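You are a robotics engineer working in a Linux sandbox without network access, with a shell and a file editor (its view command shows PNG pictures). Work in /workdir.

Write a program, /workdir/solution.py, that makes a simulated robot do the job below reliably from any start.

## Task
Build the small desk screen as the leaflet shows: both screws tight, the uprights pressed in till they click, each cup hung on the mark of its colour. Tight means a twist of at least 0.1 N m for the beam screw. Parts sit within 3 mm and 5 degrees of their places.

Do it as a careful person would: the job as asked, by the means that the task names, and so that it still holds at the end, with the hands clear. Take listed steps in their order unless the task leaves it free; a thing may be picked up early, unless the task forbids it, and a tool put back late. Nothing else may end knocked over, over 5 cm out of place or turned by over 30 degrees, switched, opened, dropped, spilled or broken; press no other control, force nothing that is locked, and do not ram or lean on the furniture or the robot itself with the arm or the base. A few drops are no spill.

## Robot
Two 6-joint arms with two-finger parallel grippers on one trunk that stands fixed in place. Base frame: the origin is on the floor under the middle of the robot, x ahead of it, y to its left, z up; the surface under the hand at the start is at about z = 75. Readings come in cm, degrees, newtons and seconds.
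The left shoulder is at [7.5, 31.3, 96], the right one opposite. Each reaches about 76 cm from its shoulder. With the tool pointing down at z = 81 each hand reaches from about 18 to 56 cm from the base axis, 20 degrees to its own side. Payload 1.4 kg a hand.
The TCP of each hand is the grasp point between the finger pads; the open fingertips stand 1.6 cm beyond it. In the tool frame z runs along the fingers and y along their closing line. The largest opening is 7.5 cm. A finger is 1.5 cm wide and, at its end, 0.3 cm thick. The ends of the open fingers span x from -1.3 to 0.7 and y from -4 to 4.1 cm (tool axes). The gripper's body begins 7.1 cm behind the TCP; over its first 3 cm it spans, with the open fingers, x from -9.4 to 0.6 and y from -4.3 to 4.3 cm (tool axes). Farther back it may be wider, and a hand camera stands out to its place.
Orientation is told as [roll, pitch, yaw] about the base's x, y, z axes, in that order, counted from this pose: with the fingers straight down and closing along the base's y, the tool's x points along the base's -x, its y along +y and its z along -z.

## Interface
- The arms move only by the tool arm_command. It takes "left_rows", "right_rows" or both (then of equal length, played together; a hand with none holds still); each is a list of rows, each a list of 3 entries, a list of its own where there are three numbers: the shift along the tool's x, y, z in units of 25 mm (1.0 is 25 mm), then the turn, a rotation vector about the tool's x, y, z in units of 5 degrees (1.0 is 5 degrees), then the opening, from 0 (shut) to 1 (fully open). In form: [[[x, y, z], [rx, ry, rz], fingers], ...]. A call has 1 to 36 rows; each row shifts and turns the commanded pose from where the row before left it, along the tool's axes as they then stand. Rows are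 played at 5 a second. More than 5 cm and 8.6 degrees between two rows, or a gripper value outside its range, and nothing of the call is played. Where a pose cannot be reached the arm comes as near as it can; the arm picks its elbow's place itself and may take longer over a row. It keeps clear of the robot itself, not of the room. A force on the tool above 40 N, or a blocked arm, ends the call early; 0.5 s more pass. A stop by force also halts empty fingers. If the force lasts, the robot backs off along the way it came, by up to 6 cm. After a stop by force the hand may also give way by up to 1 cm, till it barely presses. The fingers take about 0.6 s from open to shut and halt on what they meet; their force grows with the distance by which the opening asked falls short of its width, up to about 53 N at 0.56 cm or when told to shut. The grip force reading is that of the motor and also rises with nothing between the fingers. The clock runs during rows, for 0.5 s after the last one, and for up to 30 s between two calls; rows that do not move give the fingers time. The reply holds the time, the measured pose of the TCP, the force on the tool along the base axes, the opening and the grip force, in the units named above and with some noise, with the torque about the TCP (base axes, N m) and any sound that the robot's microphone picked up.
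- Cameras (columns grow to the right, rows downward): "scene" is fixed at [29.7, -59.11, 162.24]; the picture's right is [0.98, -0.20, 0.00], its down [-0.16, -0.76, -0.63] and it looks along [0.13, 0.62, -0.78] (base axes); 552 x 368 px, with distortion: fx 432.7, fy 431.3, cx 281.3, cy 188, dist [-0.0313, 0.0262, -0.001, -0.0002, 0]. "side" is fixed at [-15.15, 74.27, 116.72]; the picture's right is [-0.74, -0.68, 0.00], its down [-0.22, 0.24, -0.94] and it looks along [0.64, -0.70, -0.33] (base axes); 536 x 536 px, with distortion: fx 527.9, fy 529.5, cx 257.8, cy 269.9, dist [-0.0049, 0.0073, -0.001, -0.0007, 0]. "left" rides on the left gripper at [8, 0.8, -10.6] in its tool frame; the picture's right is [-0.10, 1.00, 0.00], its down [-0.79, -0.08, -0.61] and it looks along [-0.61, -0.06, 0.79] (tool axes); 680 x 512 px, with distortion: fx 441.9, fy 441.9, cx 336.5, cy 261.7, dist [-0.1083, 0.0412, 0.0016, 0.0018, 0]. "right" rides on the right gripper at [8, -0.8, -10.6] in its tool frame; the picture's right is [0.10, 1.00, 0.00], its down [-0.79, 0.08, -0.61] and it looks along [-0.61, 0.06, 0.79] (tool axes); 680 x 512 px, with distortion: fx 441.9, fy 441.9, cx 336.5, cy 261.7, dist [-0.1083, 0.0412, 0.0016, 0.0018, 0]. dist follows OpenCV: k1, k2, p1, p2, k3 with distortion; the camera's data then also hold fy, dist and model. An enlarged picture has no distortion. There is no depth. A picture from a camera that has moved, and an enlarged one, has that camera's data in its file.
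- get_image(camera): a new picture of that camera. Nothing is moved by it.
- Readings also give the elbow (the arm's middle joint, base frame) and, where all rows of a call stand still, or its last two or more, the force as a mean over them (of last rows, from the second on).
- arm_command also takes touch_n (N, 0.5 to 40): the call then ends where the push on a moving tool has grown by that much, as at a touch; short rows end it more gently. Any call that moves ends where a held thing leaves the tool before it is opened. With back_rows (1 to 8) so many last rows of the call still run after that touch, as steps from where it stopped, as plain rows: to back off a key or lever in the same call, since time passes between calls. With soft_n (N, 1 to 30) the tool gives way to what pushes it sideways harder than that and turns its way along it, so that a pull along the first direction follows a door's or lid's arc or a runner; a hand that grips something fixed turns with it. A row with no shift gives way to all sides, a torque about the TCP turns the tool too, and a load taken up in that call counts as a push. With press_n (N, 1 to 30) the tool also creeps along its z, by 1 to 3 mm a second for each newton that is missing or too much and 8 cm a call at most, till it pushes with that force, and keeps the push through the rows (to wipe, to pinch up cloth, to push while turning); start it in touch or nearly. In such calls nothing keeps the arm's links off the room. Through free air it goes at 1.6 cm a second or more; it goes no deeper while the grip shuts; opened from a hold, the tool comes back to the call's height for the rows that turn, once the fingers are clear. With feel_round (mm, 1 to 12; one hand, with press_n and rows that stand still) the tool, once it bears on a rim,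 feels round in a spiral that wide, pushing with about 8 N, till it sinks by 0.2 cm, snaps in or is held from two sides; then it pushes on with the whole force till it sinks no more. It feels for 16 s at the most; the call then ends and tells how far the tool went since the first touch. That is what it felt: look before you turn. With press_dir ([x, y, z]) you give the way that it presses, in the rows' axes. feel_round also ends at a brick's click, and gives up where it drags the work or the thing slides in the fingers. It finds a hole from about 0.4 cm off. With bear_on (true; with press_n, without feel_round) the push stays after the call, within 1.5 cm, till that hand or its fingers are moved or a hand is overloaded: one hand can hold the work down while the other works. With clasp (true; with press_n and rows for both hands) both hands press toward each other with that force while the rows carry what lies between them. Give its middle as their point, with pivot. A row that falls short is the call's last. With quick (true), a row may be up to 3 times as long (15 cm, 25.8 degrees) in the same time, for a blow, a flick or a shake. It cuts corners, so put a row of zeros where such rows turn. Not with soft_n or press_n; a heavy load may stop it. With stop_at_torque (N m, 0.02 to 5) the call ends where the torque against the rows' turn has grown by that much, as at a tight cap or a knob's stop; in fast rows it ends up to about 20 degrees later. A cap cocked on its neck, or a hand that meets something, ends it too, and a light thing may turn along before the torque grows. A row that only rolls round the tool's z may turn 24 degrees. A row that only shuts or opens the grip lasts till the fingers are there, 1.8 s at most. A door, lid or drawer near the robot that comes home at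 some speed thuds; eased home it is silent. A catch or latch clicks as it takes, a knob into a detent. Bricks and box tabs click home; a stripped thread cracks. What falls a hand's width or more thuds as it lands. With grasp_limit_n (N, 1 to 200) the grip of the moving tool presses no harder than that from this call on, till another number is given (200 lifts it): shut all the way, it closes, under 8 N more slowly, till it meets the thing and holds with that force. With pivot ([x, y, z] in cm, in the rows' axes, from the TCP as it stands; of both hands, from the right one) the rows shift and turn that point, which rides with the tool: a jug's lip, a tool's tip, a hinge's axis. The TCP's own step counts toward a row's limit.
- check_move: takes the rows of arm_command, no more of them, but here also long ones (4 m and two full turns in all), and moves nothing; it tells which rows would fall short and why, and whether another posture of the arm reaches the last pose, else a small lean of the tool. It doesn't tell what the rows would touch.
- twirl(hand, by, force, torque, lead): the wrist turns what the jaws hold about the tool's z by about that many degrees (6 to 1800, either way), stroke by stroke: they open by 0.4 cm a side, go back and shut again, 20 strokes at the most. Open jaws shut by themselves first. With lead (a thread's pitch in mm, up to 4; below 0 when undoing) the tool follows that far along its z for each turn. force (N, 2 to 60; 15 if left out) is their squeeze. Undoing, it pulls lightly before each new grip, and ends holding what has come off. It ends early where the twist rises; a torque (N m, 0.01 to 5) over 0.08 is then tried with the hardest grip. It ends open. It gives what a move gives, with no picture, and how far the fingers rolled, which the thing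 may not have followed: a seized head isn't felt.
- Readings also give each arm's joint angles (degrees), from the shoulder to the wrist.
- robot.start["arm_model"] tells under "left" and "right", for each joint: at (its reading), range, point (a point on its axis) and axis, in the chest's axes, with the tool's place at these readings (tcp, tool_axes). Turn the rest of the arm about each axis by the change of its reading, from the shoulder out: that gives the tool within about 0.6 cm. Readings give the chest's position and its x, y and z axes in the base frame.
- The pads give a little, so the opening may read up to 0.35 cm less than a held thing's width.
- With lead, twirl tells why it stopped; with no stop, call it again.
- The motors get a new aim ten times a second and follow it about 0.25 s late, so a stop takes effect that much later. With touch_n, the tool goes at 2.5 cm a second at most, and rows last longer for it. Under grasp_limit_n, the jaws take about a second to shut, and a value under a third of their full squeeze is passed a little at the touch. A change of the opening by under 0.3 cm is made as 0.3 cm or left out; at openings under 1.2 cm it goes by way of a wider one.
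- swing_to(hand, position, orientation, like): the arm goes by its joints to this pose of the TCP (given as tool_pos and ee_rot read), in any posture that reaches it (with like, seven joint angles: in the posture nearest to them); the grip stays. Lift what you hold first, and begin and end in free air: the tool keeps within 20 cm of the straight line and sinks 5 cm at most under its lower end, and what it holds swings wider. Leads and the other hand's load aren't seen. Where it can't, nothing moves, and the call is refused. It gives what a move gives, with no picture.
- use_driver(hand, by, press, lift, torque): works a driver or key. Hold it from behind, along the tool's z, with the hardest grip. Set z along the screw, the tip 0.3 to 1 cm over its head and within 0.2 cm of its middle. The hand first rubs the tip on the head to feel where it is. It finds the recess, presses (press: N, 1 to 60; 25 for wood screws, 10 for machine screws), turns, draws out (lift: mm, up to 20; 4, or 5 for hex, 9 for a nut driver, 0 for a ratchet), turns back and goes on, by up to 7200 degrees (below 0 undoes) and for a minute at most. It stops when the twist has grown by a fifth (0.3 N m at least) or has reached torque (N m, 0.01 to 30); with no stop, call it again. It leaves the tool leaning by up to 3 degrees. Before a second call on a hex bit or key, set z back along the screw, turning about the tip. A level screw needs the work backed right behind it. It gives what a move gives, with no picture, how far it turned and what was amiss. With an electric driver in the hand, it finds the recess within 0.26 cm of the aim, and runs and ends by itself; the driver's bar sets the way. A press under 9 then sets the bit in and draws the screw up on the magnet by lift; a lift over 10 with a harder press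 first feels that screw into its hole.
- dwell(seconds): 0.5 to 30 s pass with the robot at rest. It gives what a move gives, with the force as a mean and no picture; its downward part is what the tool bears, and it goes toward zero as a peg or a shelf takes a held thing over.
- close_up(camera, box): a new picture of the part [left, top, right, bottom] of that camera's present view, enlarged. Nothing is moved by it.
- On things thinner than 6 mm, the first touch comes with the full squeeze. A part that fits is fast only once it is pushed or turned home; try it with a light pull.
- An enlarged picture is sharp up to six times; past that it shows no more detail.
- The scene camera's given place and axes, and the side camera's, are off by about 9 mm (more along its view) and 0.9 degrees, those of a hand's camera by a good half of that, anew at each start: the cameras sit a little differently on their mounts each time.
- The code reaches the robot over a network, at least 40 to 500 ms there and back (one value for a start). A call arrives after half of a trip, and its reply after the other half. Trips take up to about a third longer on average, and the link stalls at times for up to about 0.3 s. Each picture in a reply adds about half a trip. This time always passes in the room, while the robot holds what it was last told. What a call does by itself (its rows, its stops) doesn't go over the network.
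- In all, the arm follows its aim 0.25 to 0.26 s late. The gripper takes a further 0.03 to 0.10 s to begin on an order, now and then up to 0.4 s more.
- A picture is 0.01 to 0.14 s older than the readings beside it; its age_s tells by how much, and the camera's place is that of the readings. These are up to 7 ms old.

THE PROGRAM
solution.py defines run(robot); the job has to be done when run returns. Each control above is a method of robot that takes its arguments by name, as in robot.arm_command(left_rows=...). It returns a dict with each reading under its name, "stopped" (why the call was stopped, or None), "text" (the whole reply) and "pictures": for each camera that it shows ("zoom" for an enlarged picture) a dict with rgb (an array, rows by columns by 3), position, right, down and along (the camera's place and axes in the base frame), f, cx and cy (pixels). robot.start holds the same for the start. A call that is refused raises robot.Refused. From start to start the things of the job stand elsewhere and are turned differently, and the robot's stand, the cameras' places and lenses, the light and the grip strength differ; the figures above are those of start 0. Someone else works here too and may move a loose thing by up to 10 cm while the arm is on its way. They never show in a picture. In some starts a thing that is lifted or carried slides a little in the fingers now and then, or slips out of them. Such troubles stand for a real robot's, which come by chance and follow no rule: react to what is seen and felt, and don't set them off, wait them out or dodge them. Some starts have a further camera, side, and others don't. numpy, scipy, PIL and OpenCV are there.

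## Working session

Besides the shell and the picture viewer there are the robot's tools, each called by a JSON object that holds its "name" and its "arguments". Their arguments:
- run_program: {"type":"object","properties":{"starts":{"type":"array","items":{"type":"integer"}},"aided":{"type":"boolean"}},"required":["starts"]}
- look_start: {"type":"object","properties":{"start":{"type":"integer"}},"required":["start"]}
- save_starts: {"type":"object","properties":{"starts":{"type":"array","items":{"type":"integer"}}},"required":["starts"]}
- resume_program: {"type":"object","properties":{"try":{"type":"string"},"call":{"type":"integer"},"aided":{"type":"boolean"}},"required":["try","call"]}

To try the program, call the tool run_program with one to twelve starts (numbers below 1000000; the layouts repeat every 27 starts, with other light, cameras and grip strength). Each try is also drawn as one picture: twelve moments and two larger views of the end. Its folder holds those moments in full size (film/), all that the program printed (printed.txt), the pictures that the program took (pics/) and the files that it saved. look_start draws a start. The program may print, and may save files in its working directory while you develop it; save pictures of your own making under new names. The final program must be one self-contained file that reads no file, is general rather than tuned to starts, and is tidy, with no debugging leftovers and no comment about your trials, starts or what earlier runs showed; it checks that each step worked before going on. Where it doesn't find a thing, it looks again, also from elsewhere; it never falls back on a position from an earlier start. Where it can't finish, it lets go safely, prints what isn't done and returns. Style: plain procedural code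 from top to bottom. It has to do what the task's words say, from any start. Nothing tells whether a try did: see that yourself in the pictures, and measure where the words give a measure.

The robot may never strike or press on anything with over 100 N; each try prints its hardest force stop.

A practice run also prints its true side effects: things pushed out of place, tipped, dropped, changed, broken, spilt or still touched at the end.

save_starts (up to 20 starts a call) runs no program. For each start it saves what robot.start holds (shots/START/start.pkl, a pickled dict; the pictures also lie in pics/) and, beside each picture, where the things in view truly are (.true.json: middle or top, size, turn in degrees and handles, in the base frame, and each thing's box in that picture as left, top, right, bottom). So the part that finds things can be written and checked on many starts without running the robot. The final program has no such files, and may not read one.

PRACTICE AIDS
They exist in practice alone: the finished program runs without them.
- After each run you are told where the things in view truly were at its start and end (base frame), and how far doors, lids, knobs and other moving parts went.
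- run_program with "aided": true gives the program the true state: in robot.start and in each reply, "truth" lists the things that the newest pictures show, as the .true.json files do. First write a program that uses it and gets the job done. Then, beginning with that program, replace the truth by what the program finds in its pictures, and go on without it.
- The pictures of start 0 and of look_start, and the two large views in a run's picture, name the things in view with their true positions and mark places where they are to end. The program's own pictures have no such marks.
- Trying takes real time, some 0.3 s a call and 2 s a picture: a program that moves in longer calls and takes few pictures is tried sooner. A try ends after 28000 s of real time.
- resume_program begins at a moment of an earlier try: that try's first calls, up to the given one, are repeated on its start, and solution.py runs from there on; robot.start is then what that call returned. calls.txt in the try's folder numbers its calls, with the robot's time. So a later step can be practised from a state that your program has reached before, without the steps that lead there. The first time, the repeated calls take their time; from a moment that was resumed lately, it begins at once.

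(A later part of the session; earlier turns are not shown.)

```bash
cd /workdir/dev; W=175 ./tv 037_start11 "track\|   fingers\|likely\|discover\|margin\|viewpoint" | awk '/===== beam/{p=1} p' | sed 's/({.name.*//' | head -120
```

```text
===== beam
  grasp left beam appeal -779.14 -370.07 8.00 at [2.00 0.00 2.14] lean 30.00 4.00
  grasp right beam appeal 7.67 8.00 8.00 at [0.00 0.00 2.06] lean 5.00 4.00
  travel left [35.00 0.00 105.00 65.00 0.00 0.00] corners 3
  travel right [-7.17 28.03 109.77 39.29 -1.87 -16.12] corners 2
  is there beam 1.00
  is there beam 0.97
   settle right [-0.07 0.03 -0.09 0.11 -0.30 -0.12] 2
  gripped beam 4.00 4.00 [0.06 -0.03 0.09 -0.11 0.28 0.12]
  in hand beam [-0.06 -0.02 0.11 0.09 0.92 0.05] 4.00
  travel right [42.22 56.27 53.07 68.00 0.84 1.14] corners 4
  travel left [12.14 26.13 124.68 60.36 -59.75 25.56] corners 2
  watch right beam (0.95 1.00) [-0.07 0.07 3.53 0.18 0.08 -0.04]
  watch left beam (0.93 0.92) [-0.16 0.07 3.51 0.17 0.10 -0.08]
   settle right [-0.01 0.03 -0.08 -0.09 -0.16 -0.06] 5
  watch right beam (0.97 1.00) [-0.03 -0.11 1.35 0.08 0.39 0.18]
  watch left beam (0.91 0.96) [-0.02 -0.12 1.32 -0.01 0.35 0.18]
   settle right [0.02 -0.01 -0.02 -0.34 -0.19 -0.02] 5
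  watch right beam (0.98 0.99) [-0.15 -0.10 1.34 0.28 0.62 0.19]
  watch left beam (0.91 0.93) [-0.15 -0.10 1.34 0.14 0.59 0.21]
   settle right [0.02 -0.01 -0.02 -0.60 -0.15 -0.06] 3
  watch right beam (1.00 1.00) [-0.13 0.07 1.33 0.65 0.56 0.02]
  watch left beam (0.90 0.94) [-0.12 0.08 1.34 0.63 0.53 0.02]
   settle right [0.04 -0.00 -0.05 -0.46 -0.19 0.08] 2
  watch right beam (0.95 1.00) [-0.14 -0.08 1.35 0.40 0.56 -0.05]
  watch left beam (0.92 0.93) [-0.13 -0.08 1.35 0.31 0.60 -0.10]
   settle right [0.01 -0.01 -0.04 -0.61 -0.20 0.11] 2
  watch right beam (0.98 1.00) [-0.12 0.11 1.35 0.73 0.59 -0.13]
  watch left beam (0.91 0.95) [-0.12 0.11 1.35 0.76 0.53 -0.10]
   dip 0.20 [-0.11 0.11 1.32 0.80 0.49 -0.06] [1.41 1.24]
   dip 0.60 [-0.01 0.11 1.02 0.78 0.10 -0.07] [1.03 1.00]
   dip 1.00 [0.04 0.09 0.96 0.77 0.00 -0.06] [0.96 0.95]
   dip 1.50 [0.08 0.09 0.76 0.76 -0.16 -0.05] [0.73 0.79]
   dip 2.00 [0.10 0.08 0.17 0.74 -0.47 -0.04] [0.08 0.25]
  watch right beam (0.98 0.99) [0.10 0.03 0.14 0.70 -0.49 -0.03]
  watch left beam (0.96 0.93) [0.10 0.04 0.12 0.63 -0.44 -0.05]
ENTER beam 0 1.00 [0.10 0.05 0.04 0.10 0.03 0.20] [0.10 0.04 0.12 0.63 -0.44 -0.05]
CHECKPOINT entered_beam call 426 t 625.70 cpu 59.64
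LOWER [-0.01 -0.06 -0.04 0.29 0.00 0.06]
  watch right beam (0.99 0.99) [-0.01 -0.04 -0.01 0.31 -0.07 0.05]
  watch left beam (0.99 0.92) [0.00 -0.03 0.00 0.31 -0.03 0.02]
  travel left [35.00 0.00 105.00 65.00 0.00 0.00] corners 2
  travel right [-35.00 0.00 105.00 65.00 0.00 0.00] corners 2
  travel left [8.69 40.18 111.06 71.35 -61.49 45.08] corners 2
  watch left beam (0.97 0.86) [-0.00 0.03 -0.04 0.65 0.04 0.10]
CHECK beam [-0.00 0.03 -0.04 0.65 0.04 0.10] [-0.00 0.01 -0.04 -0.00 0.04 -0.05]
PUT beam True ((beam [0.32 -0.11 0.00] -0.44 0))
CHECKPOINT done_beam call 444 t 655.00 cpu 61.63
===== screw 1
  grasp left screw 1 appeal 8.00 8.00 8.00 at [0.00 0.00 1.55] lean 0.00 1.10
  grasp right screw 1 appeal -2031.91 -998.95 -114.18 at [0.00 0.00 1.55] lean 0.00 1.10
  travel left [-9.22 41.16 77.40 62.67 -0.39 -76.58] corners 3
  is there screw 1 0.90
  is there screw 1 0.95
   settle left [0.04 0.02 -0.00 -0.06 0.38 0.02] 3
  gripped screw 1 0.94 1.10 [-0.02 -0.05 0.01 0.17 -0.34 -0.02]
  in hand screw 1 [-0.04 -0.02 -0.01 1.60 0.16 -0.03] 0.94
  travel left [-33.37 48.89 60.75 72.60 -0.23 -93.41] corners 4
  travel right [0.78 61.61 61.81 70.43 72.74 -99.47] corners 2
  watch left screw 1 (0.96 0.93 0.98) [-0.08 0.19 4.34 0.11 -0.04 0.15]
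  watch right screw 1 (0.93 0.94 1.00) [-0.18 0.18 4.56 0.08 -0.15 0.19]
   settle left [-0.02 0.01 -0.00 -0.15 1.28 -0.75] 9
  watch left screw 1 (0.98 0.98 0.98) [-0.07 0.00 2.21 0.04 -1.29 0.96]
  watch right screw 1 (0.91 0.93 1.00) [-0.08 0.01 2.22 0.06 -1.26 0.96]
   settle left [0.01 -0.00 -0.01 -0.20 1.34 -0.98] 2
  watch left screw 1 (0.98 0.98 0.98) [-0.08 0.06 2.22 0.15 -1.33 0.99]
  watch right screw 1 (0.92 0.95 1.00) [-0.09 0.07 2.22 0.17 -1.30 0.99]
   dip 0.20 [-0.08 0.08 2.22 0.19 -1.30 0.98] [2.22]
   dip 0.60 [-0.08 0.09 2.20 0.21 -1.29 1.04] [2.20]
   dip 1.00 [-0.04 -0.09 1.50 -0.63 -1.47 1.04] [1.50]
  watch left screw 1 (0.98 0.99 0.96) [-0.03 -0.09 1.48 -0.76 -1.42 0.92]
  watch right screw 1 (0.92 0.93 1.00) [-0.05 -0.09 1.49 -0.74 -1.35 0.92]
ENTER screw 1 0 2.00 [0.00 -0.11 1.49] [-0.05 -0.09 1.49 -0.74 -1.35 0.92]
CHECKPOINT entered_screw 1 call 495 t 716.20 cpu 68.33
LOWER [-0.04 0.10 0.54 0.04 -0.16 0.05]
  watch left screw 1 (0.98 0.99 0.94) [-0.00 0.04 0.56 -0.03 -0.17 -0.06]
  watch right screw 1 (0.94 0.95 0.00) [-0.00 0.04 0.56 -0.01 -0.16 -0.06]
CENTRE [-0.01 -0.02 -0.07 0.48 -0.14 0.04] [-0.01 -0.02 -0.02 0.49 0.03 0.09]
  travel right [-35.00 0.00 105.00 65.00 0.00 0.00] corners 2
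CHECKPOINT in_screw 1 call 505 t 734.00 cpu 69.77
  travel left [-27.74 47.89 64.26 67.41 13.85 84.00] corners 3
   settle left [-0.06 0.03 -0.09 -0.01 0.37 0.02] 5
STROKE h 0.48 ((80.80 -36.00)) w 0.94 [0.05 0.09 0.00] head [0.27 0.03 1.67]
   settle left [-0.09 0.03 -0.13 -0.05 0.53 0.51] 7
STROKE h 0.42 ((80.80 147.00)) w 0.94 [0.06 0.06 0.02] head [0.17 0.02 1.79]
   settle left [0.01 0.08 -0.09 0.00 0.29 0.63] 2
STROKE h 0.37 ((80.70 -23.00)) w 0.95 [0.07 0.05 0.03] head [0.11 0.02 1.80]
   settle left [-0.03 -0.05 -0.08 -0.44 0.56 0.16] 7
STROKE h 0.32 ((80.70 175.00)) w 0.94 [0.07 0.02 0.04] head [0.23 0.04 1.78]
   settle left [0.03 -0.07 -0.08 -0.60 0.16 0.70] 5
STROKE h 0.28 ((80.70 3.00)) w 0.94 [0.05 0.01 0.09] head [0.13 0.04 1.85]
   settle left [-0.01 0.06 -0.10 -0.46 0.16 0.42] 4
STROKE h 0.23 ((80.60 -167.00)) w 0.94 [0.11 0.08 0.04] head [0.22 0.04 1.83]
   settle left [-0.11 0.05 -0.09 -0.74 -0.14 0.88] 7
STROKE h 0.18 ((80.60 26.00)) w 0.95 [0.04 0.06 0.04] head [0.33 0.06 1.78]
   settle left [-0.00 0.04 -0.08 -0.79 -0.64 0.61] 7
STROKE h 0.13 ((80.50 -135.00)) w 0.90 [0.05 0.07 0.05] head [0.28 0.06 1.84]
   settle left [0.01 0.02 -0.08 -0.85 -0.74 0.44] 2
STROKE h 0.08 ((80.50 152.00)) w 0.92 [0.20 0.30 0.21] head [0.11 0.08 1.80]
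  SLIPPED left foot 0.70 3.93 0.83 [0.05 -0.23 -0.03 -0.10 -0.10 -1.50]
   settle left [-0.03 -0.07 -0.08 -0.99 -0.44 0.27] 5
STROKE h 0.07 ((80.50 146.00)) w 0.90 [0.25 0.19 0.10] head [0.20 0.11 1.84]
   settle left [0.01 -0.06 -0.06 -0.94 -0.75 0.64] 5
STROKE h 0.06 ((80.50 140.00)) w 0.92 [0.22 0.15 0.14] head [0.32 0.09 1.87]
PUT screw 1 True ((screw 1 [0.51 -0.26 -0.05] 0.00 0))
CHECKPOINT done_screw 1 call 689 t 1017.60 cpu 82.98
===== screw 2
  grasp left screw 2 appeal 8.00 8.00 8.00 at [0.00 0.00 1.55] lean 0.00 1.10
  grasp right screw 2 appeal -2484.68 -1225.34 8.00 at [0.00 0.00 1.55] lean 0.00 1.10
  travel left [-3.84 38.55 63.40 79.39 -0.15 -81.82] corners 2
  is there screw 2 0.95
  is there screw 2 0.93
   settle left [0.01 -0.01 -0.03 -0.35 0.33 0.11] 9
  gripped screw 2 0.95 1.10 [-0.01 0.02 0.03 0.35 -0.33 -0.09]
  in hand screw 2 [0.04 0.01 0.02 0.24 -0.19 -0.11] 0.95
  travel left [-57.87 46.08 65.63 69.12 -0.20 -70.16] corners 3
  travel right [-23.59 38.83 129.61 55.92 61.35 -72.40] corners 2
  watch left screw 2 (0.00 0.00 0.99) [-0.29 0.17 4.27 0.27 -0.10 0.33]
  watch right screw 2 (0.00 0.00 1.00) [-0.34 0.18 4.33 0.30 -0.13 0.36]
  travel right [-23.22 22.61 105.95 79.51 63.18 -38.30] corners 2
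```

```bash
cd /workdir/dev; wc -l *.py | tail -40; cat mk.py; cat tv; cat mg
```

```text
    15 ortho.py
   128 parts.py
   136 plan.py
    94 screw.py
   195 see.py
    93 shapes.py
   109 survey.py
    13 t1.py
    17 t10.py
    22 t11.py
    18 t12.py
    49 t13.py
    25 t14.py
    24 t15.py
    13 t16.py
    20 t17.py
    20 t18.py
    18 t19.py
    20 t2.py
    12 t20.py
    13 t21.py
    13 t22.py
     7 t23.py
    18 t24.py
    14 t3.py
    18 t30.py
     5 t31.py
    12 t4.py
    15 t40.py
     7 t41.py
     7 t42.py
    27 t5.py
    13 t6.py
    14 t7.py
    25 t8.py
     9 t9.py
    12 trace0.py
     3 x1.py
    17 x2.py
  3549 total
import sys,re
MODS='geo shapes see kin parts belief find move plan look survey grasp handle haul mate screw build'.split()
args=sys.argv[1:]
final='--final' in args
args=[a for a in args if a!='--final']
out=''
for f in ([] if final else ['trace0'])+MODS+args:
    s=open('/workdir/dev/'+f+'.py').read()
    s=re.sub(r'(?m)^from \w+ import \*\n','',s)
    if final: s=re.sub(r'(?m)^.*#dbg\n','',s)
    out+=('\n\n' if out else '')+s
if final: out=out.replace('def job(robot):','def run(robot):')
open('/workdir/solution.py','w').write(out)
#!/bin/bash
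# compact trace view: tv NNN[_startS] [extra grep -v]
grep -hv "follow\|SHOW\|pulse${2:+\\|$2}" /workdir/runs/$1*/trace.txt | sed 's/ sd .*//' | awk '/settle/{n++; last=$0; next} {if(n){print last, n; n=0} print}' | cut -c1-${W:-170}
#!/usr/bin/env python3
# mg RUN cols w n1 n2 ... : montage of overlays (or raw with r prefix)
import sys,glob; sys.path.insert(0,'/workdir/dev'); import mont
d='/workdir/runs/'+sys.argv[1]+'/'
mont.mont([glob.glob(d+f'ov_{int(n):04d}_*')[0] for n in sys.argv[4:]],int(sys.argv[2]),int(sys.argv[3]))
```

```bash
cd /workdir/dev; cat move.py plan.py
```

```text
from find import *
# ---------------------------------------------------------------- driving the soft joints
# A joint moves only once its aim leads it by more than its friction. Long moves carry that lead
# along; the last millimetres are made by short pulses, after which the aim returns to rest.

FRICTION = np.array([0.4, 1.1, 0.9, 0.7, 0.6, 0.6])
REST_LEAD = np.array([0, -0.15, -0.15, 0, 0, 0])
STIFFNESS = 100 * np.radians([80, 80, 80, 16, 16, 16])
PULSE_FLOOR = np.array([1.0, 1.7, 1.5, 1.0, 1.1, 1.1])
PULSE_GAIN = np.array([0.35, 0.35, 0.65, 0.33, 0.4, 0.4])
JOINT_SETS = [[3, 4, 5], [0, 3, 4, 5], [1, 3, 4, 5], [0, 1, 3, 4, 5], [0, 1, 2, 3, 4, 5]]
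SHOULDER, ELBOW = np.eye(6)[1:3]
OPEN = 7.5
WEIGHT = {"beam": 3.0, "rail": 1.2, "cup": 0.5, "slat": 0.6}


def begin_driving(robot):
    for hand in HANDS:
        ARM[hand].update(grip=OPEN, held=0, dropped=False, refused=[], threshold=np.array([PULSE_FLOOR] * 2))
        take_aim(robot, hand)


def take_readings(reply):
    for hand in HANDS:
        arm_has_moved(hand, read_joints(reply, hand))
        ARM[hand]["width"] = reply[hand + "_opening"]
    return reply


def force_lead(hand, read, force, point):
    """The lead of the aim that makes a point of the tool (in the tool's axes) push with this force."""
    frames = link_frames(hand, read)
    return force @ joint_rates(frames, shift(*apply(frames[6], point)))[:3] * np.degrees(1) / STIFFNESS


def rest_aim(hand, read):
    """The aim under which the arm, with its load, stays at these readings."""
    name = held_by(hand)
    load = force_lead(hand, read, WEIGHT.get(kind_of(name), 0) * Z, PLACE[name][:3, 3]) if name else 0
    return read + REST_LEAD + load


def take_aim(robot, hand):
    """In free air, set the aim anew after a call that has left it unknown."""
    aim = np.clip(rest_aim(hand, ARM[hand]["read"]), LOWEST + 1, HIGHEST - 1)
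    T = link_frames(hand, aim)[6]
    R = T[:3, :3] @ DOWN
    angles = np.degrees([np.arctan2(R[2, 1], R[2, 2]), -np.arcsin(R[2, 0]), np.arctan2(R[1, 0], R[0, 0])])
    try:
        take_readings(robot.swing_to(hand=hand, position=T[:3, 3].tolist(), orientation=angles.tolist()))
        ARM[hand].update(aim=aim, lost=False)
    except robot.Refused:
        trace("REFUSED swing", hand, aim)  #dbg
        ARM[hand].update(aim=ARM[hand].get("aim", aim), lost=False)


def play(robot, hand, aims, **options):
    """Send the arm through a list of aims, one row each, or more where a row would be too long."""
    arm, rows, ends = ARM[hand], [], []
    for aim in np.clip(aims, LOWEST - 1, HIGHEST + 1):
        last = ends[-1] if ends else arm["aim"]
        step = gap(link_frames(hand, last)[6], link_frames(hand, aim)[6])
        pieces = 1 + int(max(np.linalg.norm(step[:3]) / 4.5, np.linalg.norm(step[3:]) / 8))
        frames = link_frames(hand, np.linspace(last, aim, pieces + 1))[6]
        for before, after, end in zip(frames, frames[1:], np.linspace(last, aim, pieces + 1)[1:]):
            step = gap(before, after)
            rows.append([(step[:3] / 2.5).tolist(), (step[3:] / 5).tolist(), arm["grip"] / OPEN])
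            ends.append(end)
    for first in range(0, len(rows), 36):
        reply = take_readings(robot.arm_command(**{hand + "_rows": rows[first:first + 36]}, **options))
        arm["aim"] = ends[first:first + 36][-1]
        reply["stopped"] = reply["stopped"] or "out of reach" * ("out of reach" in reply["text"])
        if reply["stopped"]:
            trace("STOPPED", hand, reply["stopped"])  #dbg
            arm["aim"] = rest_aim(hand, arm["read"])
            arm["dropped"] |= "left the tool" in reply["stopped"]
            break
    arm["lost"] |= bool(reply["stopped"])
    return reply


def set_grip(robot, hand, width, **options):
    ARM[hand]["grip"] = float(np.clip(width, 0, OPEN))
    return play(robot, hand, [ARM[hand]["aim"]] * 2, **options)


def track(robot, hand, reads, push=0 * Z):
    """Move through a list of joint readings, a row each, pushing with a force on the way."""
    arm, reads = ARM[hand], np.array(reads)
    ahead = np.gradient(np.vstack([arm["read"], reads]), axis=0)[1:] if len(reads) > 1 else reads - arm["read"]
    heading = np.clip(ahead * len(reads) / 0.25, -1, 1)
    aims = [rest_aim(hand, read) + FRICTION * sign + force_lead(hand, read, push, 0 * Z) for read, sign in zip(reads, heading)]
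    first = aims[0] - reads[0] + arm["read"]
    for read in reads[:-1]:
        arm_has_moved(hand, read)
    reply = play(robot, hand, [first] + aims + [aims[-1], aims[-1] if push.any() else rest_aim(hand, reads[-1])])
    trace("  track", hand, len(reads), "miss", arm["read"] - reads[-1], *([held_by(hand), force_lead(hand, arm["read"], Z, PLACE[held_by(hand)][:3, 3])] if held_by(hand) else []))  #dbg
    return reply


def relax(robot, hand):
    return play(robot, hand, np.linspace(ARM[hand]["aim"], rest_aim(hand, ARM[hand]["read"]), 4)[1:])


def straight_way(hand, start, goal, count):
    move = gap(start, goal)
    return reading_for(hand, np.array([start @ nudge(move * part) for part in np.linspace(0, 1, count + 1)[1:]]))


def glide(robot, hand, goal, stride=0.8, push=0 * Z):
    """Move the tool along a straight line, by about stride cm a row and as far as the joints allow."""
    reads, room = straight_way(hand, where(hand), goal, 2 + int(pose_distance(where(hand), goal) / stride))
    count = np.cumprod(room > min(reading_for(hand, where(hand))[1], 0) - 0.3).sum()
    trace("GLIDE CUT", hand, count, len(reads)) if count < len(reads) else 0  #dbg
    if count:
        track(robot, hand, reads[:count], push)


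def pulse(robot, hand, wanted):
    """Tap the joints on by small angles, and learn from the outcome how hard each has to be tapped."""
    arm = ARM[hand]
    before, sign = arm["read"], np.sign(wanted) * (abs(wanted) > 0.012)
    size = np.minimum(abs(wanted + arm["play"] + sign * PLAY), 0.45)
    slot = (sign > 0).astype(int), np.arange(6)
    rest, tap = rest_aim(hand, before), sign * (arm["threshold"][slot] + size / PULSE_GAIN)
    play(robot, hand, [rest + tap * (1 - ELBOW), rest] + [rest, rest + tap * ELBOW, rest] * bool(tap @ ELBOW))
    short = np.clip(size - sign * (arm["read"] - before), -0.15, 0.1) * abs(sign)
    arm["threshold"][slot] = np.clip(arm["threshold"][slot] + 0.5 * short / PULSE_GAIN, 0.5 * PULSE_FLOOR, 1.7 * PULSE_FLOOR)
    trace("    pulse", hand, sign * size, "got", arm["read"] - before, "thr", arm["threshold"][slot] / PULSE_FLOOR)  #dbg


def settle(robot, hand, goal, tip, room, tries=10):
    """Pulse until the frame tip, which rides on the tool, is at goal; room is the miss allowed along and about its axes.

    The wrist's joints answer a pulse best, so the others are used only where it can't do without them.
    """
    for attempt in range(tries + 1):
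        frames = arm_frames(hand)
        miss = gap(frames[6] @ tip, goal) / room
        trace("   settle", hand, miss * room)  #dbg
        if np.linalg.norm(miss) < 1.2 or attempt == tries or np.linalg.norm((miss * room)[:3]) > 3:
            break
        for joints in JOINT_SETS:
            rates, wanted = joint_rates(frames, frames[6] @ tip)[:, joints] / np.array(room)[:, None], np.zeros(6)
            wanted[joints] = np.linalg.solve(rates.T @ rates + 0.5 * np.eye(len(joints)), rates.T @ miss)
            if np.linalg.norm(miss - rates @ wanted[joints]) < 0.9:
                break
        pulse(robot, hand, wanted)
from move import *
# ---------------------------------------------------------------- keeping clear

FIXTURES = {}
HOME = np.array([0, 0, 105, 65, 0, 0])


def outer_points(name):
    """Points on a thing's edges, about a centimetre apart."""
    points = SHAPES[name]["edges"][:, :3]
    return points[np.unique((points / 1.2).round(), axis=0, return_index=True)[1]]


def thing_distance(points, T, solids):
    """Distance of each point from a group of solids; far points get their distance from the box round it."""
    local = apply(inverse(T), points)
    low, high = np.min([solid[0] for solid in solids], 0), np.max([solid[1] for solid in solids], 0)
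    distance = solid_distance(local, low, high, ())
    near = distance < 4
    distance[near] = np.min([solid_distance(local[near], *solid) for solid in solids], 0)
    return distance


def sphere_distance(points, centres, radii):
    flat = points.reshape(-1, 3)
    squares = (flat * flat).sum(1)[:, None] - 2 * flat @ centres.T + (centres * centres).sum(1)
    return (np.sqrt(np.maximum(squares, 0)) - radii).min(1).reshape(points.shape[:-1])


def surroundings(hand, skip=()):
    """What a hand has to keep clear of, as (pose, solids)."""
    groups = [(np.eye(4), [solid]) for key, solid in FURNITURE.items() if key not in skip]
    groups += [group for key, group in FIXTURES.items() if key not in skip]
    return groups + [(where(name), SHAPES[name]["solids"]) for name in PLACE if name not in skip and not (hand and CARRIER[name] == hand)]


def clearance(hand, reads, width, groups, load=None, others=None):
    """For each set of readings, how near the arm and its load (points in the tool's axes) come to anything, its own links included."""
    frames = arm_frames(hand, reads)
    points, radii = body_spheres(frames, width)
    nearest = (np.linalg.norm(points[:, 30:50, None] - points[:, None, -4:], axis=-1) - radii[30:50, None] - radii[-4:]).min((1, 2)) - 1
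    for refused in ARM[hand]["refused"]:
        nearest = np.minimum(nearest, joint_distance(reads, refused) / 2 - 2)
    if load is not None:
        load = load @ frames[6][:, :3, :3].transpose(0, 2, 1) + frames[6][:, None, :3, 3]
        nearest = np.minimum(nearest, (np.linalg.norm(load[:, ::3, None] - points[:, None, -11:], axis=-1) - radii[-11:]).min((1, 2)))
        points, radii = np.concatenate([points, load], 1), np.r_[radii, np.zeros(load.shape[1])]
    other = OTHER[hand]
    for read in [ARM[other]["read"]] if others is None else others:
        centres, sizes = body_spheres(arm_frames(other, read), ARM[other]["width"])
        nearest = np.minimum(nearest, (sphere_distance(points, centres[::2], sizes[::2] + 1) - radii).min(1))
    for T, solids in groups:
        nearest = np.minimum(nearest, (thing_distance(points, T, solids) - radii).min(1))
    return nearest


def load_points(hand):
    name = held_by(hand)
    return apply(PLACE[name], outer_points(name)) if name else None


def joint_distance(a, b):
    return np.linalg.norm((a - b) * [0.8, 0.7, 0.6, 0.45, 0.45, 0.45], axis=-1)


def find_way(hand, goal, margin):
    """Corners of a path in joint space that keeps a margin from everything, save near its two ends."""
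    start, groups, load = ARM[hand]["read"], surroundings(hand), load_points(hand)
    width = max(ARM[hand]["width"], ARM[hand]["grip"])
    ends = clearance(hand, np.array([start, goal]), width, groups, load) - 0.2

    def free(reads):
        needed = np.minimum(ends[0] + margin / 20 * joint_distance(reads, start), ends[1] + margin / 20 * joint_distance(reads, goal))
        return clearance(hand, reads, width, groups, load) >= np.minimum(needed, margin)

    def passable(a, b):
        reads = np.linspace(a, b, 3 + int(joint_distance(a, b) / 1.5))
        return free(reads[2::4]).all() and free(reads).all()

    trace("  margin", margin, ends) if margin < 2 else 0  #dbg
    if passable(start, goal):
        return [start, goal]
    exits = [shift(z=up) @ arm_frames(hand, read)[6] @ shift(z=-back) for read in (start, goal) for up in (0, 4, 9, 15) for back in (0, 4, 9)]
    exits, room = reading_for(hand, np.array(exits))
    for spread in (10, 18, 35):
        nodes = start + np.clip(RANDOM.uniform(-0.3, 1.3, (250, 1)), 0, 1) * (goal - start)
        nodes[::2, 1:5] += RANDOM.uniform(0.2, 1.1, (125, 1)) * (HOME - nodes[::2])[:, 1:5]
        nodes += RANDOM.normal(size=(250, 6)) * RANDOM.uniform(0.3, 1, (250, 1)) * spread
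        nodes = np.vstack([exits[room > 1], np.clip(nodes, LOWEST + [4, 4, 25, 4, 4, 4], HIGHEST - 4)])
        nodes = np.vstack([start, goal, nodes[free(nodes)][:95]])
        cost, passed = joint_distance(nodes[:, None], nodes[None]) + 3, set()
        for end in (0, 1):
            steps = nodes[end] + np.minimum(np.array([2, 5, 9])[:, None] / cost[end], 1)[..., None] * (nodes - nodes[end])
            blocked = ~free(steps.reshape(-1, 6)).reshape(3, -1).all(0)
            cost[end, blocked] = cost[blocked, end] = np.inf
        for _ in range(200):
            lengths, before = dijkstra(cost, indices=0, return_predecessors=True)
            if np.isinf(lengths[1]):
                break
            way = [1]
            while way[0]:
                way.insert(0, before[way[0]])
            for a, b in zip(way, way[1:]):
                if (a, b) not in passed and not passable(nodes[a], nodes[b]):
                    cost[a, b] = cost[b, a] = np.inf
                    break
                passed.add((a, b))
            else:
                return nodes[way]
    return None


def travel(robot, hand, goal):
    """Go through free air to these joint readings; tells whether the arm got there."""
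    if ARM[hand]["lost"]:
        take_aim(robot, hand)
    corners = next((way for way in (find_way(hand, goal, margin) for margin in (2.5, 1.5, 0.8)) if way is not None), None)
    trace("  travel", hand, goal, "corners", None if corners is None else len(corners))  #dbg
    if corners is None:
        return False
    reads = []
    for a, b in zip(corners, corners[1:]):
        part = np.linspace(0, 1, 4 + int(joint_distance(a, b) / (2.2 if held_by(hand) else 3.2)))[1:, None]
        reads += list(a + (b - a) * (part - 0.8 * np.sin(2 * np.pi * part) / (2 * np.pi)))
    stopped = track(robot, hand, reads)["stopped"]
    if stopped == "out of reach":
        ARM[hand]["refused"].append(reads[min(joint_distance(np.array(reads), ARM[hand]["read"]).argmin() + 2, len(reads) - 1)])
    take_aim(robot, hand)
    return not stopped


def travel_to(robot, hand, tool):
    """Go through free air to this pose of the tool, if it is within reach."""
    goal, room = reading_for(hand, tool)
    trace("OUT OF REACH", hand, goal, room) if room < 0 else 0  #dbg
    return room > 0 and travel(robot, hand, goal)
```

```bash
cd /workdir/dev; cat look.py survey.py grasp.py
```

```text
from plan import *
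# ---------------------------------------------------------------- looking


def take_view(robot, hand):
    loosen_arms(0.025)
    return make_view(robot.get_image(camera=hand)["pictures"][hand])


def take_close_views(robot, hand, view, spots):
    """Enlarged pictures round spots, each a point of the room and a radius."""
    views = []
    for point, radius in spots:
        point = apply(inverse(camera_pose(hand)), [point])
        half = np.clip(radius * view["f"][0] / max(point[0, 2], 1), 45, 200) * view["size"] / view["size"][1]
        if in_picture(view, point)[0] and half[1] < 200:
            middle = np.clip(project(view, point)[0], half, view["size"] - half)
            corners = np.r_[middle - half, middle + half].round().astype(int).tolist()
            views.append(make_view(robot.close_up(camera=hand, box=corners)["pictures"]["zoom"]))
    return views


def look(robot, hand, names, spots=()):
    """Take pictures with one hand and follow these things in them; tells the share of each that was seen."""
    view = take_view(robot, hand)
    views = [view] + take_close_views(robot, hand, view, spots)
    shares = {name: follow(hand, views, name, 0.5, True) for name in names}
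    show(hand, views)  #dbg
    return shares


def viewpoint(hand, points, distances, steepness, others=None, across=None, skip=(), margin=3.5):
    """Joint readings from which the hand's camera sees the points well, or None.

    The camera looks down at about the given steepness, across a given direction if one is given,
    and the arm keeps clear of the other one at each of the readings others.
    """
    count, middle = 10000, np.mean(points, 0)
    azimuth, rise = RANDOM.uniform(-np.pi, np.pi, count), np.radians(np.clip(RANDOM.normal(steepness, 15, count), 8, 88))
    sight = np.c_[np.cos(azimuth) * np.cos(rise), np.sin(azimuth) * np.cos(rise), -np.sin(rise)]
    distance = RANDOM.uniform(*distances, count)
    right = unit(np.cross(sight, Z))
    cameras = np.zeros((count, 4, 4)) + np.eye(4)
    aside = Rotation.from_euler("zyx", RANDOM.normal((0, 0, -17), (30, 14, 6), (count, 3)), degrees=True).as_matrix()
    cameras[:, :3, :3] = np.stack([right, np.cross(sight, right), sight], -1) @ aside
    cameras[:, :3, 3] = middle - sight * distance[:, None]
    reads, room = reading_for(hand, cameras @ inverse(ARM[hand]["mount"]))
    local = (np.array(points) - cameras[:, None, :3, 3]) @ cameras[:, :3, :3]
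    u, v = abs(local[..., 0]) / np.maximum(local[..., 2], 1), local[..., 1] / np.maximum(local[..., 2], 1)
    framed = ((u < 0.7) & (abs(v) < 0.54) & ((v < -0.16) | (u > 0.22 + 0.8 * v + ARM[hand]["width"] / 26))).mean(1)
    merit = 3 * framed - distance / 30 - abs(np.degrees(rise) - steepness) / 50
    merit -= (joint_distance(reads, ARM[hand]["read"]) + joint_distance(reads, HOME)) / 150
    if across is not None:
        merit += abs(np.cross(unit(sight * [1, 1, 0]), unit(across * [1, 1, 0]))[:, 2])
    ranked, order = np.array([k for k in np.argsort(-merit) if room[k] > 5]), []
    for first in range(0, min(len(ranked), 1200), 150):
        if len(order) < 20:
            some = ranked[first:first + 150]
            order += list(some[clearance(hand, reads[some], ARM[hand]["width"], surroundings(hand), load_points(hand), others) > margin])
    other = OTHER[hand]
    solids = body_solids(arm_frames(other, None if others is None else others[0]), ARM[other]["width"], True)
    solids += [(where(name),) + solid for name in PLACE if name not in skip for solid in SHAPES[name]["solids"]]
    order = order[:30]
    for k in order:
        merit[k] -= 3 * hidden(local[k], [(inverse(cameras[k]) @ solid[0],) + solid[1:] for solid in solids]).mean()
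    trace("  viewpoint", hand, middle, len(order), *([] if not len(order) else [cameras[max(order, key=merit.__getitem__)][:3, 3], merit[order].max(), framed[max(order, key=merit.__getitem__)]]))  #dbg
    return reads[max(order, key=merit.__getitem__)] if order else None
from look import *
# ---------------------------------------------------------------- looking for things

LAID_OUT = ["foot", "beam", "rail", *CUPS, *SLATS[::-1], *SPACERS, "group"]
ZONES = [("left", 58, 5), ("right", 38, -14), ("left", 60, 33), ("right", 52, -20), ("left", 35, 30)]
TUMBLES = {"spacer": [(X, 0), (X, 90)], "screw": [(X, 83)], "upright": [(X, 90), (Y, 90)], "slat": [(X, 90), (X, 0)],
           "beam": [(X, 0), (X, 90)], "rail": [(X, 0), (X, 90), (X, -90), (X, 180)], "cup": [(X, 0), (X, 90), (Y, 90), (Y, -90)]}


def lying_ways(name):
    """The ways in which a part can come to lie on the bare table."""
    turns = [spin(*tumble) for tumble in TUMBLES.get(kind_of(name), [(X, 0)])]
    edges = SHAPES[name]["edges"]
    return [shift(z=TABLE - (apply(T, edges[:, :3])[:, 2] - edges[:, 12] * edges[:, 6:9].any(1)).min()) @ T for T in turns]


def search_from(robot, hand, points, distances, wanted, across=None):
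    """Look at these points of the table, follow the known things there and search for the wanted ones."""
    goal = viewpoint(hand, points, distances, 55, across=across, margin=2.2)
    if goal is None or not travel(robot, hand, goal):
        return
    view = take_view(robot, hand)
    for name in riders_of(None):
        follow(hand, [view], name, 0.65)
    shades = colour_shades(hand, view)
    for name, ways in wanted.items():
        if name not in PLACE:
            discover(hand, view, shades, name, ways)
    show(hand, [view])  #dbg


def zone_points(x, y, depth=9, width=21):
    return [(x + a * depth, y + b * width, TABLE + 2) for a, b in product((-1, 0, 1), repeat=2)]


def nearer_hand(point):
    hand = "left" if point[1] > 0 else "right"
    return OTHER[hand] if held_by(hand) else hand


def seek(robot, wanted, zones, rounds=3):
    """Search the zones for things, given with the ways they may lie, and look closer at whatever was only glimpsed."""
    GLIMPSES.clear()
    for number, (hand, points) in enumerate(rounds * zones):
        if all(name in PLACE for name in wanted):
            break
        search_from(robot, hand, points, (30, 60), wanted, None if number < len(zones) else RANDOM.normal(size=3))
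        for name in list(wanted) * ((number + 1) % len(zones) == 0):
            for _, place in sorted(GLIMPSES.pop(name, []), key=lambda glimpse: -glimpse[0])[:2]:
                if name not in PLACE:
                    points = apply(place, 1.15 * outer_points(name))
                    search_from(robot, nearer_hand(place[:3, 3]), points[RANDOM.integers(len(points), size=24)], (22, 55), wanted)
    return all(name in PLACE for name in wanted)


def ungroup(base, riders):
    """Tell a thing and the parts that ride on it apart."""
    believe(base, "group", np.eye(4), np.zeros(6))
    attach(base, None)
    forget("group")
    for name, place in riders.items():
        believe(name, base, place, [0.05, 0.05, 0.03, 1, 1, 2] if base == "block" else [0.04, 0.04, 0.04, 0.3, 0.3, 0.3])


def table_zones():
    return [(hand, zone_points(x, y)) for hand, x, y in ZONES]


def survey(robot):
    """Find all the parts, keeping above whatever may stand on the table."""
    FIXTURES["unseen"] = (np.eye(4), [box((24, -55, TABLE), (80, 60, 93))])
    for hand in HANDS:
        set_grip(robot, hand, 5)
        follow_fingers(hand, take_view(robot, hand))
        set_grip(robot, hand, 0.5)
    SHAPES["group"] = group_shape("block", FITTINGS)
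    if not seek(robot, {name: [shift(z=TABLE + 0.6 * (name in SLATS))] for name in LAID_OUT}, table_zones()):
        return False
    ungroup("block", FITTINGS)
    FIXTURES["rest"] = (sorted(map(where, SLATS), key=lambda T: T[0, 3])[1], REST)
    del FIXTURES["unseen"]
    return True


def find_again(robot, name):
    """Search for a thing that is no longer where it was, together with what rides on it; first near that place."""
    last, riders, ways = where(name), riders_of(name), lying_ways(name)
    if CARRIER[name] is None and tilt_of(last) < 8 and name != "foot":
        ways = [shift(z=last[2, 3])] + [way for way in ways if abs(way - shift(z=last[2, 3])).max() > 0.2]
    top = max(apply(where(other), outer_points(other))[:, 2].max() for other in [name, *riders])
    points = apply(last, outer_points(name))
    low, high = points.min(0) - 10, points.max(0) + 10
    FIXTURES["unseen"] = (np.eye(4), [box((*low[:2], TABLE), (*high[:2], TABLE + 7 if CARRIER[name] in HANDS else top))])
    for other in [*riders, name]:
        forget(other)
    target = "group" if riders else name
    SHAPES["group"] = group_shape(name, riders)
    near = zone_points(*last[:2, 3], *(high - low)[:2] / 3)
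    zones = [(hand, near) for hand in (nearer_hand(last[:3, 3]), nearer_hand(last[:3, 3] + 20 * Y))]
    trace("FIND AGAIN", name, last[:3, 3])  #dbg
    for hand in HANDS:
        if not held_by(hand):
            set_grip(robot, hand, 0.5)
    found = seek(robot, {target: ways}, zones[:1], 2) or seek(robot, {target: ways}, zones[1:] + table_zones(), 2)
    if found and riders:
        ungroup(name, riders)
    del FIXTURES["unseen"]
    trace("FOUND", name, found, *([where(name)[:3, 3], tilt_of(where(name)), against_truth()] if found else []))  #dbg
    return found
from survey import *
# ---------------------------------------------------------------- choosing how to hold a part

WORKABLE, COMFORTABLE, HOPELESS = 1.0, 4.0, -15.0
PARKING = np.array([[20.5, -50], [66, 64]])


def grasp_pose(point, heading, lean):
    """The tool at a point of a part, closing across the heading and leaning so that the fingers point along it."""
    return shift(*point) @ spin(Z, heading) @ spin(Y, -lean) @ pose(DOWN)


def tip_depth(lean):
    """How far the lowest corner of the fingers lies below the TCP."""
    return 1.65 * np.cos(np.radians(lean)) + 0.72 * abs(np.sin(np.radians(lean)))


def grasps_of(name):
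    """Ways to hold a part, each as the tool's pose on it, the width between the fingers and how much it is disliked."""
    kind, ways = kind_of(name), []
    if kind == "foot":
        for heading, lean in product(range(0, 360, 10), range(0, 51, 5)):
            ways.append((grasp_pose((STUD, 0, tip_depth(lean) + 1.3), heading, lean) @ shift(0.3), 1.2, lean / 20))
    if kind == "spacer":
        for heading, lean, back in product(range(0, 360, 10), range(0, 56, 5), (0, 0.6)):
            point = turn(Z, heading) @ (-back - 0.8 * np.sin(np.radians(lean)), 0, tip_depth(lean) + 0.4 + lean / 60)
            ways.append((grasp_pose(point, heading, lean), 5.2, lean / 12 + 4 * back))
    if kind == "screw":
        for heading, lean in product(range(0, 360, 10), (0, 8, 16)):
            point = turn(Z, heading) @ (-1.5 * np.sin(np.radians(lean)), 0, 1.65 * np.cos(np.radians(lean)) - 0.1)
            ways.append((grasp_pose(point, heading, lean), 1.1, lean / 3))
    if kind == "upright":
        for heading, lean, height in product((0, 180), range(-20, 61, 10), (7, 8.5, 10, 12)):
            ways.append((grasp_pose((0, 0, height), heading, lean), 2.05, abs(lean) / 20 + height / 5))
    if kind in ("beam", "rail", "slat"):
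        width, spare, far = {"beam": (4.0, 0.35, 2), "rail": (2.2, 0.25, 6), "slat": (1.2, 1.4, 6)}[kind]
        for heading, lean, along in product((0, 180), range(-30, 41, 5), range(-far, far + 1, 2)):
            ways.append((grasp_pose((along, 0, tip_depth(lean) + spare), heading, lean), width, abs(lean) / 15 + 3 * abs(along) / far))
    if kind == "cup":
        half, length, top = CUPS[name]
        for heading, lean, depth in product((0, 180), range(-50, 51, 10), (0.3, 1.3)):
            ways.append((grasp_pose((0, -HOOK / 2, top - 0.4 - depth), heading + 90, lean), 2 * half, abs(lean) / 20))
            ways.append((grasp_pose((0, 0.14 - length, top - 0.4 - depth), heading, lean), 0.28, 1 + abs(lean) / 20))
    return np.array([way[0] for way in ways]), np.array([way[1] for way in ways]), np.array([way[2] for way in ways])


def likenesses(name):
    """The turns of a part that leave it looking the same."""
    period = SHAPES[name]["period"] or 10
    return np.array([spin(Z, angle) for angle in range(0, 360, period)])


def opening_for(width):
    return min(OPEN, width + 1.4 + width / 12)


def joint_ease(hand, tools, rise):
    """The joint readings at each of many tool poses, and how good the room of the joints is there and higher up."""
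    reads, room = reading_for(hand, tools)
    room = np.minimum(room, reading_for(hand, shift(z=rise) @ tools)[1] + 2)
    return reads, np.minimum(room, 16) / 2 - 4 * np.maximum(5 - room, 0)


def tool_ease(hand, tools, widths, groups, rise):
    """How easy each of many tool poses is, for the joints and for the distance from things."""
    reads, ease = joint_ease(hand, tools, rise)
    widths = np.broadcast_to(widths, ease.shape)
    for width in np.unique(widths[ease > -8]):
        these = (ease > -8) & (widths == width)
        ease[these] += 20 * np.minimum(clearance(hand, reads[these], opening_for(width), groups, others=[]) - 0.05, 0)
    return ease


def appeal(ease, dislike):
    return ease - dislike - np.maximum(COMFORTABLE - ease, 0) - 30 * (ease < WORKABLE)


def choose_grasp(hand, name, goals, rise, skip=()):
    """The best way for a hand to take a part that is to end at one of the goals."""
    tools, widths, dislike = grasps_of(name)
    first = tool_ease(hand, where(name) @ tools, widths, surroundings(hand, skip), 4)
    good = np.argsort(-appeal(first, dislike))[:max(12, 600 // len(goals))]
    second = tool_ease(hand, goals[:, None] @ tools[good], widths[good], surroundings(hand, [name, *skip]), rise)
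    appeals = appeal(np.minimum(first[good], second), dislike[good])
    goal, way = np.unravel_index(np.argmax(appeals + 0.2 * (first[good] + second)), appeals.shape)
    trace("  grasp", hand, name, "appeal", appeals[goal, way], first[good[way]], second[goal, way], "at", tools[good[way]][:3, 3], "lean", tilt_of(tools[good[way]] @ pose(DOWN)), widths[good[way]])  #dbg
    return {"hand": hand, "tool": tools[good[way]], "width": widths[good[way]], "goal": goals[goal], "appeal": appeals[goal, way]}


def best_grasp(name, goals, rise):
    return max((choose_grasp(hand, name, goals, rise) for hand in HANDS), key=lambda grasp: grasp["appeal"])


def free_places(name, ways, groups, swept=None, count=40000):
    """Places on the table where a part may be put down, clear of things and of the swept spheres, and how much each is disliked."""
    cells = np.stack(np.meshgrid(*(np.arange(low, high) for low, high in PARKING.T), TABLE + np.array([1, 5]), indexing="ij"), -1)
    space = np.min([thing_distance(cells, *group) for group in groups], 0)
    if swept:
        space = np.minimum(space, sphere_distance(cells, swept[0][::3], swept[1][::3]) - 1)
    space = np.pad(space.min(2), 1)
    here, points = where(name), outer_points(name)
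    places = np.c_[RANDOM.uniform(*PARKING, (count, 2)), RANDOM.normal(size=count) * RANDOM.choice([15, 120], count)]
    poses = flat_poses(places + [0, 0, yaw_of(here)]) @ np.array(ways)[RANDOM.integers(len(ways), size=count)]
    points = points[RANDOM.permutation(len(points))[:60]] @ poses[:, :2, :3].swapaxes(1, 2) + poses[:, None, :2, 3]
    index = np.clip(points - PARKING[0] + 1.5, 0, np.array(space.shape) - 1).astype(int)
    nearest = space[index[..., 0], index[..., 1]].min(1)
    cost = np.hypot(*(places[:, :2] - here[:2, 3]).T) / 30 + np.maximum(5 - nearest, 0) + np.maximum(23 - points[..., 0].min(1), 0) / 2
    free = np.flatnonzero(nearest > 2)
    return poses[free], cost[free]


def handy_grasps(hand, name, place, groups, rise):
    """A few good grasps of a part at this place, also for the part turned round: tool poses, widths, dislikes and ease."""
    tools, widths, dislike = grasps_of(name)
    ease = tool_ease(hand, place @ tools, widths, groups, rise)
    good = np.flatnonzero(ease > WORKABLE)
    good = good[np.argsort(RANDOM.normal(size=len(good)) / 2 - appeal(ease, dislike)[good])[:10]]
    turns = likenesses(name)[::9 if name in SPACERS + SCREWS else 1]
    return np.reshape(turns[:, None] @ tools[good], (-1, 4, 4)), *(np.tile(column[good], len(turns)) for column in (widths, dislike, ease))


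def leg_appeal(poses, ways, groups=None):
    """For each of these poses of a part, the appeal of the best of the grasps of each hand, among these things if given."""
    appeals = [np.full(len(poses), -99.0)]
    for hand, (tools, widths, dislike, ease) in ways.items():
        if len(tools):
            tools = poses[:, None] @ tools
            here = tool_ease(hand, tools, widths, groups, 4) if groups else joint_ease(hand, tools, 4)[1]
            appeals.append(appeal(np.minimum(here, ease), dislike).max(1))
    return np.max(appeals, 0)


def choose_stopover(name, ways, seat, rise, swept=None, ahead=()):
    """A place on the table to which a part can be brought now, and from which it can later go to its seat, and its appeal.

    By that time the groups of solids ahead stand on the table, too.
    """
    now, later = surroundings(None, [name]), surroundings(None, [name]) + list(ahead)
    poses, cost = (column[:2500] for column in free_places(name, ways, surroundings(None, [name, "table"]) + list(ahead), swept))
    if not len(poses):
        return None, -99
    fetching = {hand: handy_grasps(hand, name, where(name), surroundings(hand), 4) for hand in HANDS}
    seating = {hand: handy_grasps(hand, name, seat, surroundings(hand, list(PLACE) if ahead else [name]), rise) for hand in HANDS}
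    best = np.argsort(cost + RANDOM.uniform(0, 5, len(cost)) - leg_appeal(poses, fetching) - leg_appeal(poses, seating))[:100]
    first, second = leg_appeal(poses[best], fetching, now), leg_appeal(poses[best], seating, later)
    choice = np.argmax(first + second - cost[best])
    trace("  stopover", name, poses[best[choice]][:3, 3], yaw_of(poses[best[choice]]), "appeal", min(first[choice], second[choice]), first[choice], second[choice], "cost", cost[best[choice]], len(poses))  #dbg
    return poses[best[choice]], min(first[choice], second[choice])


def way_out(hand, tool, width, groups):
    """A pose some way up and back from this one that is clear of things, with a clear line between the two."""
    ends = [shift(z=up) @ tool @ shift(z=-back) for up, back in product((0, 2, 4, 6, 8, 11), repeat=2) if 3 < up + back < 15]
    ways = [straight_way(hand, tool, end, 8) for end in ends]
    clear = clearance(hand, np.vstack([reads for reads, _ in ways]), width, groups, others=[]).reshape(len(ends), 8)
    room = np.array([room.min() for _, room in ways])
    length = np.array([pose_distance(tool, end) for end in ends])
    merit = 8 * np.minimum(clear.min(1), 0.3) + 1.5 * np.minimum(clear[:, -1], 2.2) + np.minimum(room, 6) / 2 + np.minimum(room - 1, 0) * 3
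    return ends[np.argmax(merit - length / 10)]
```

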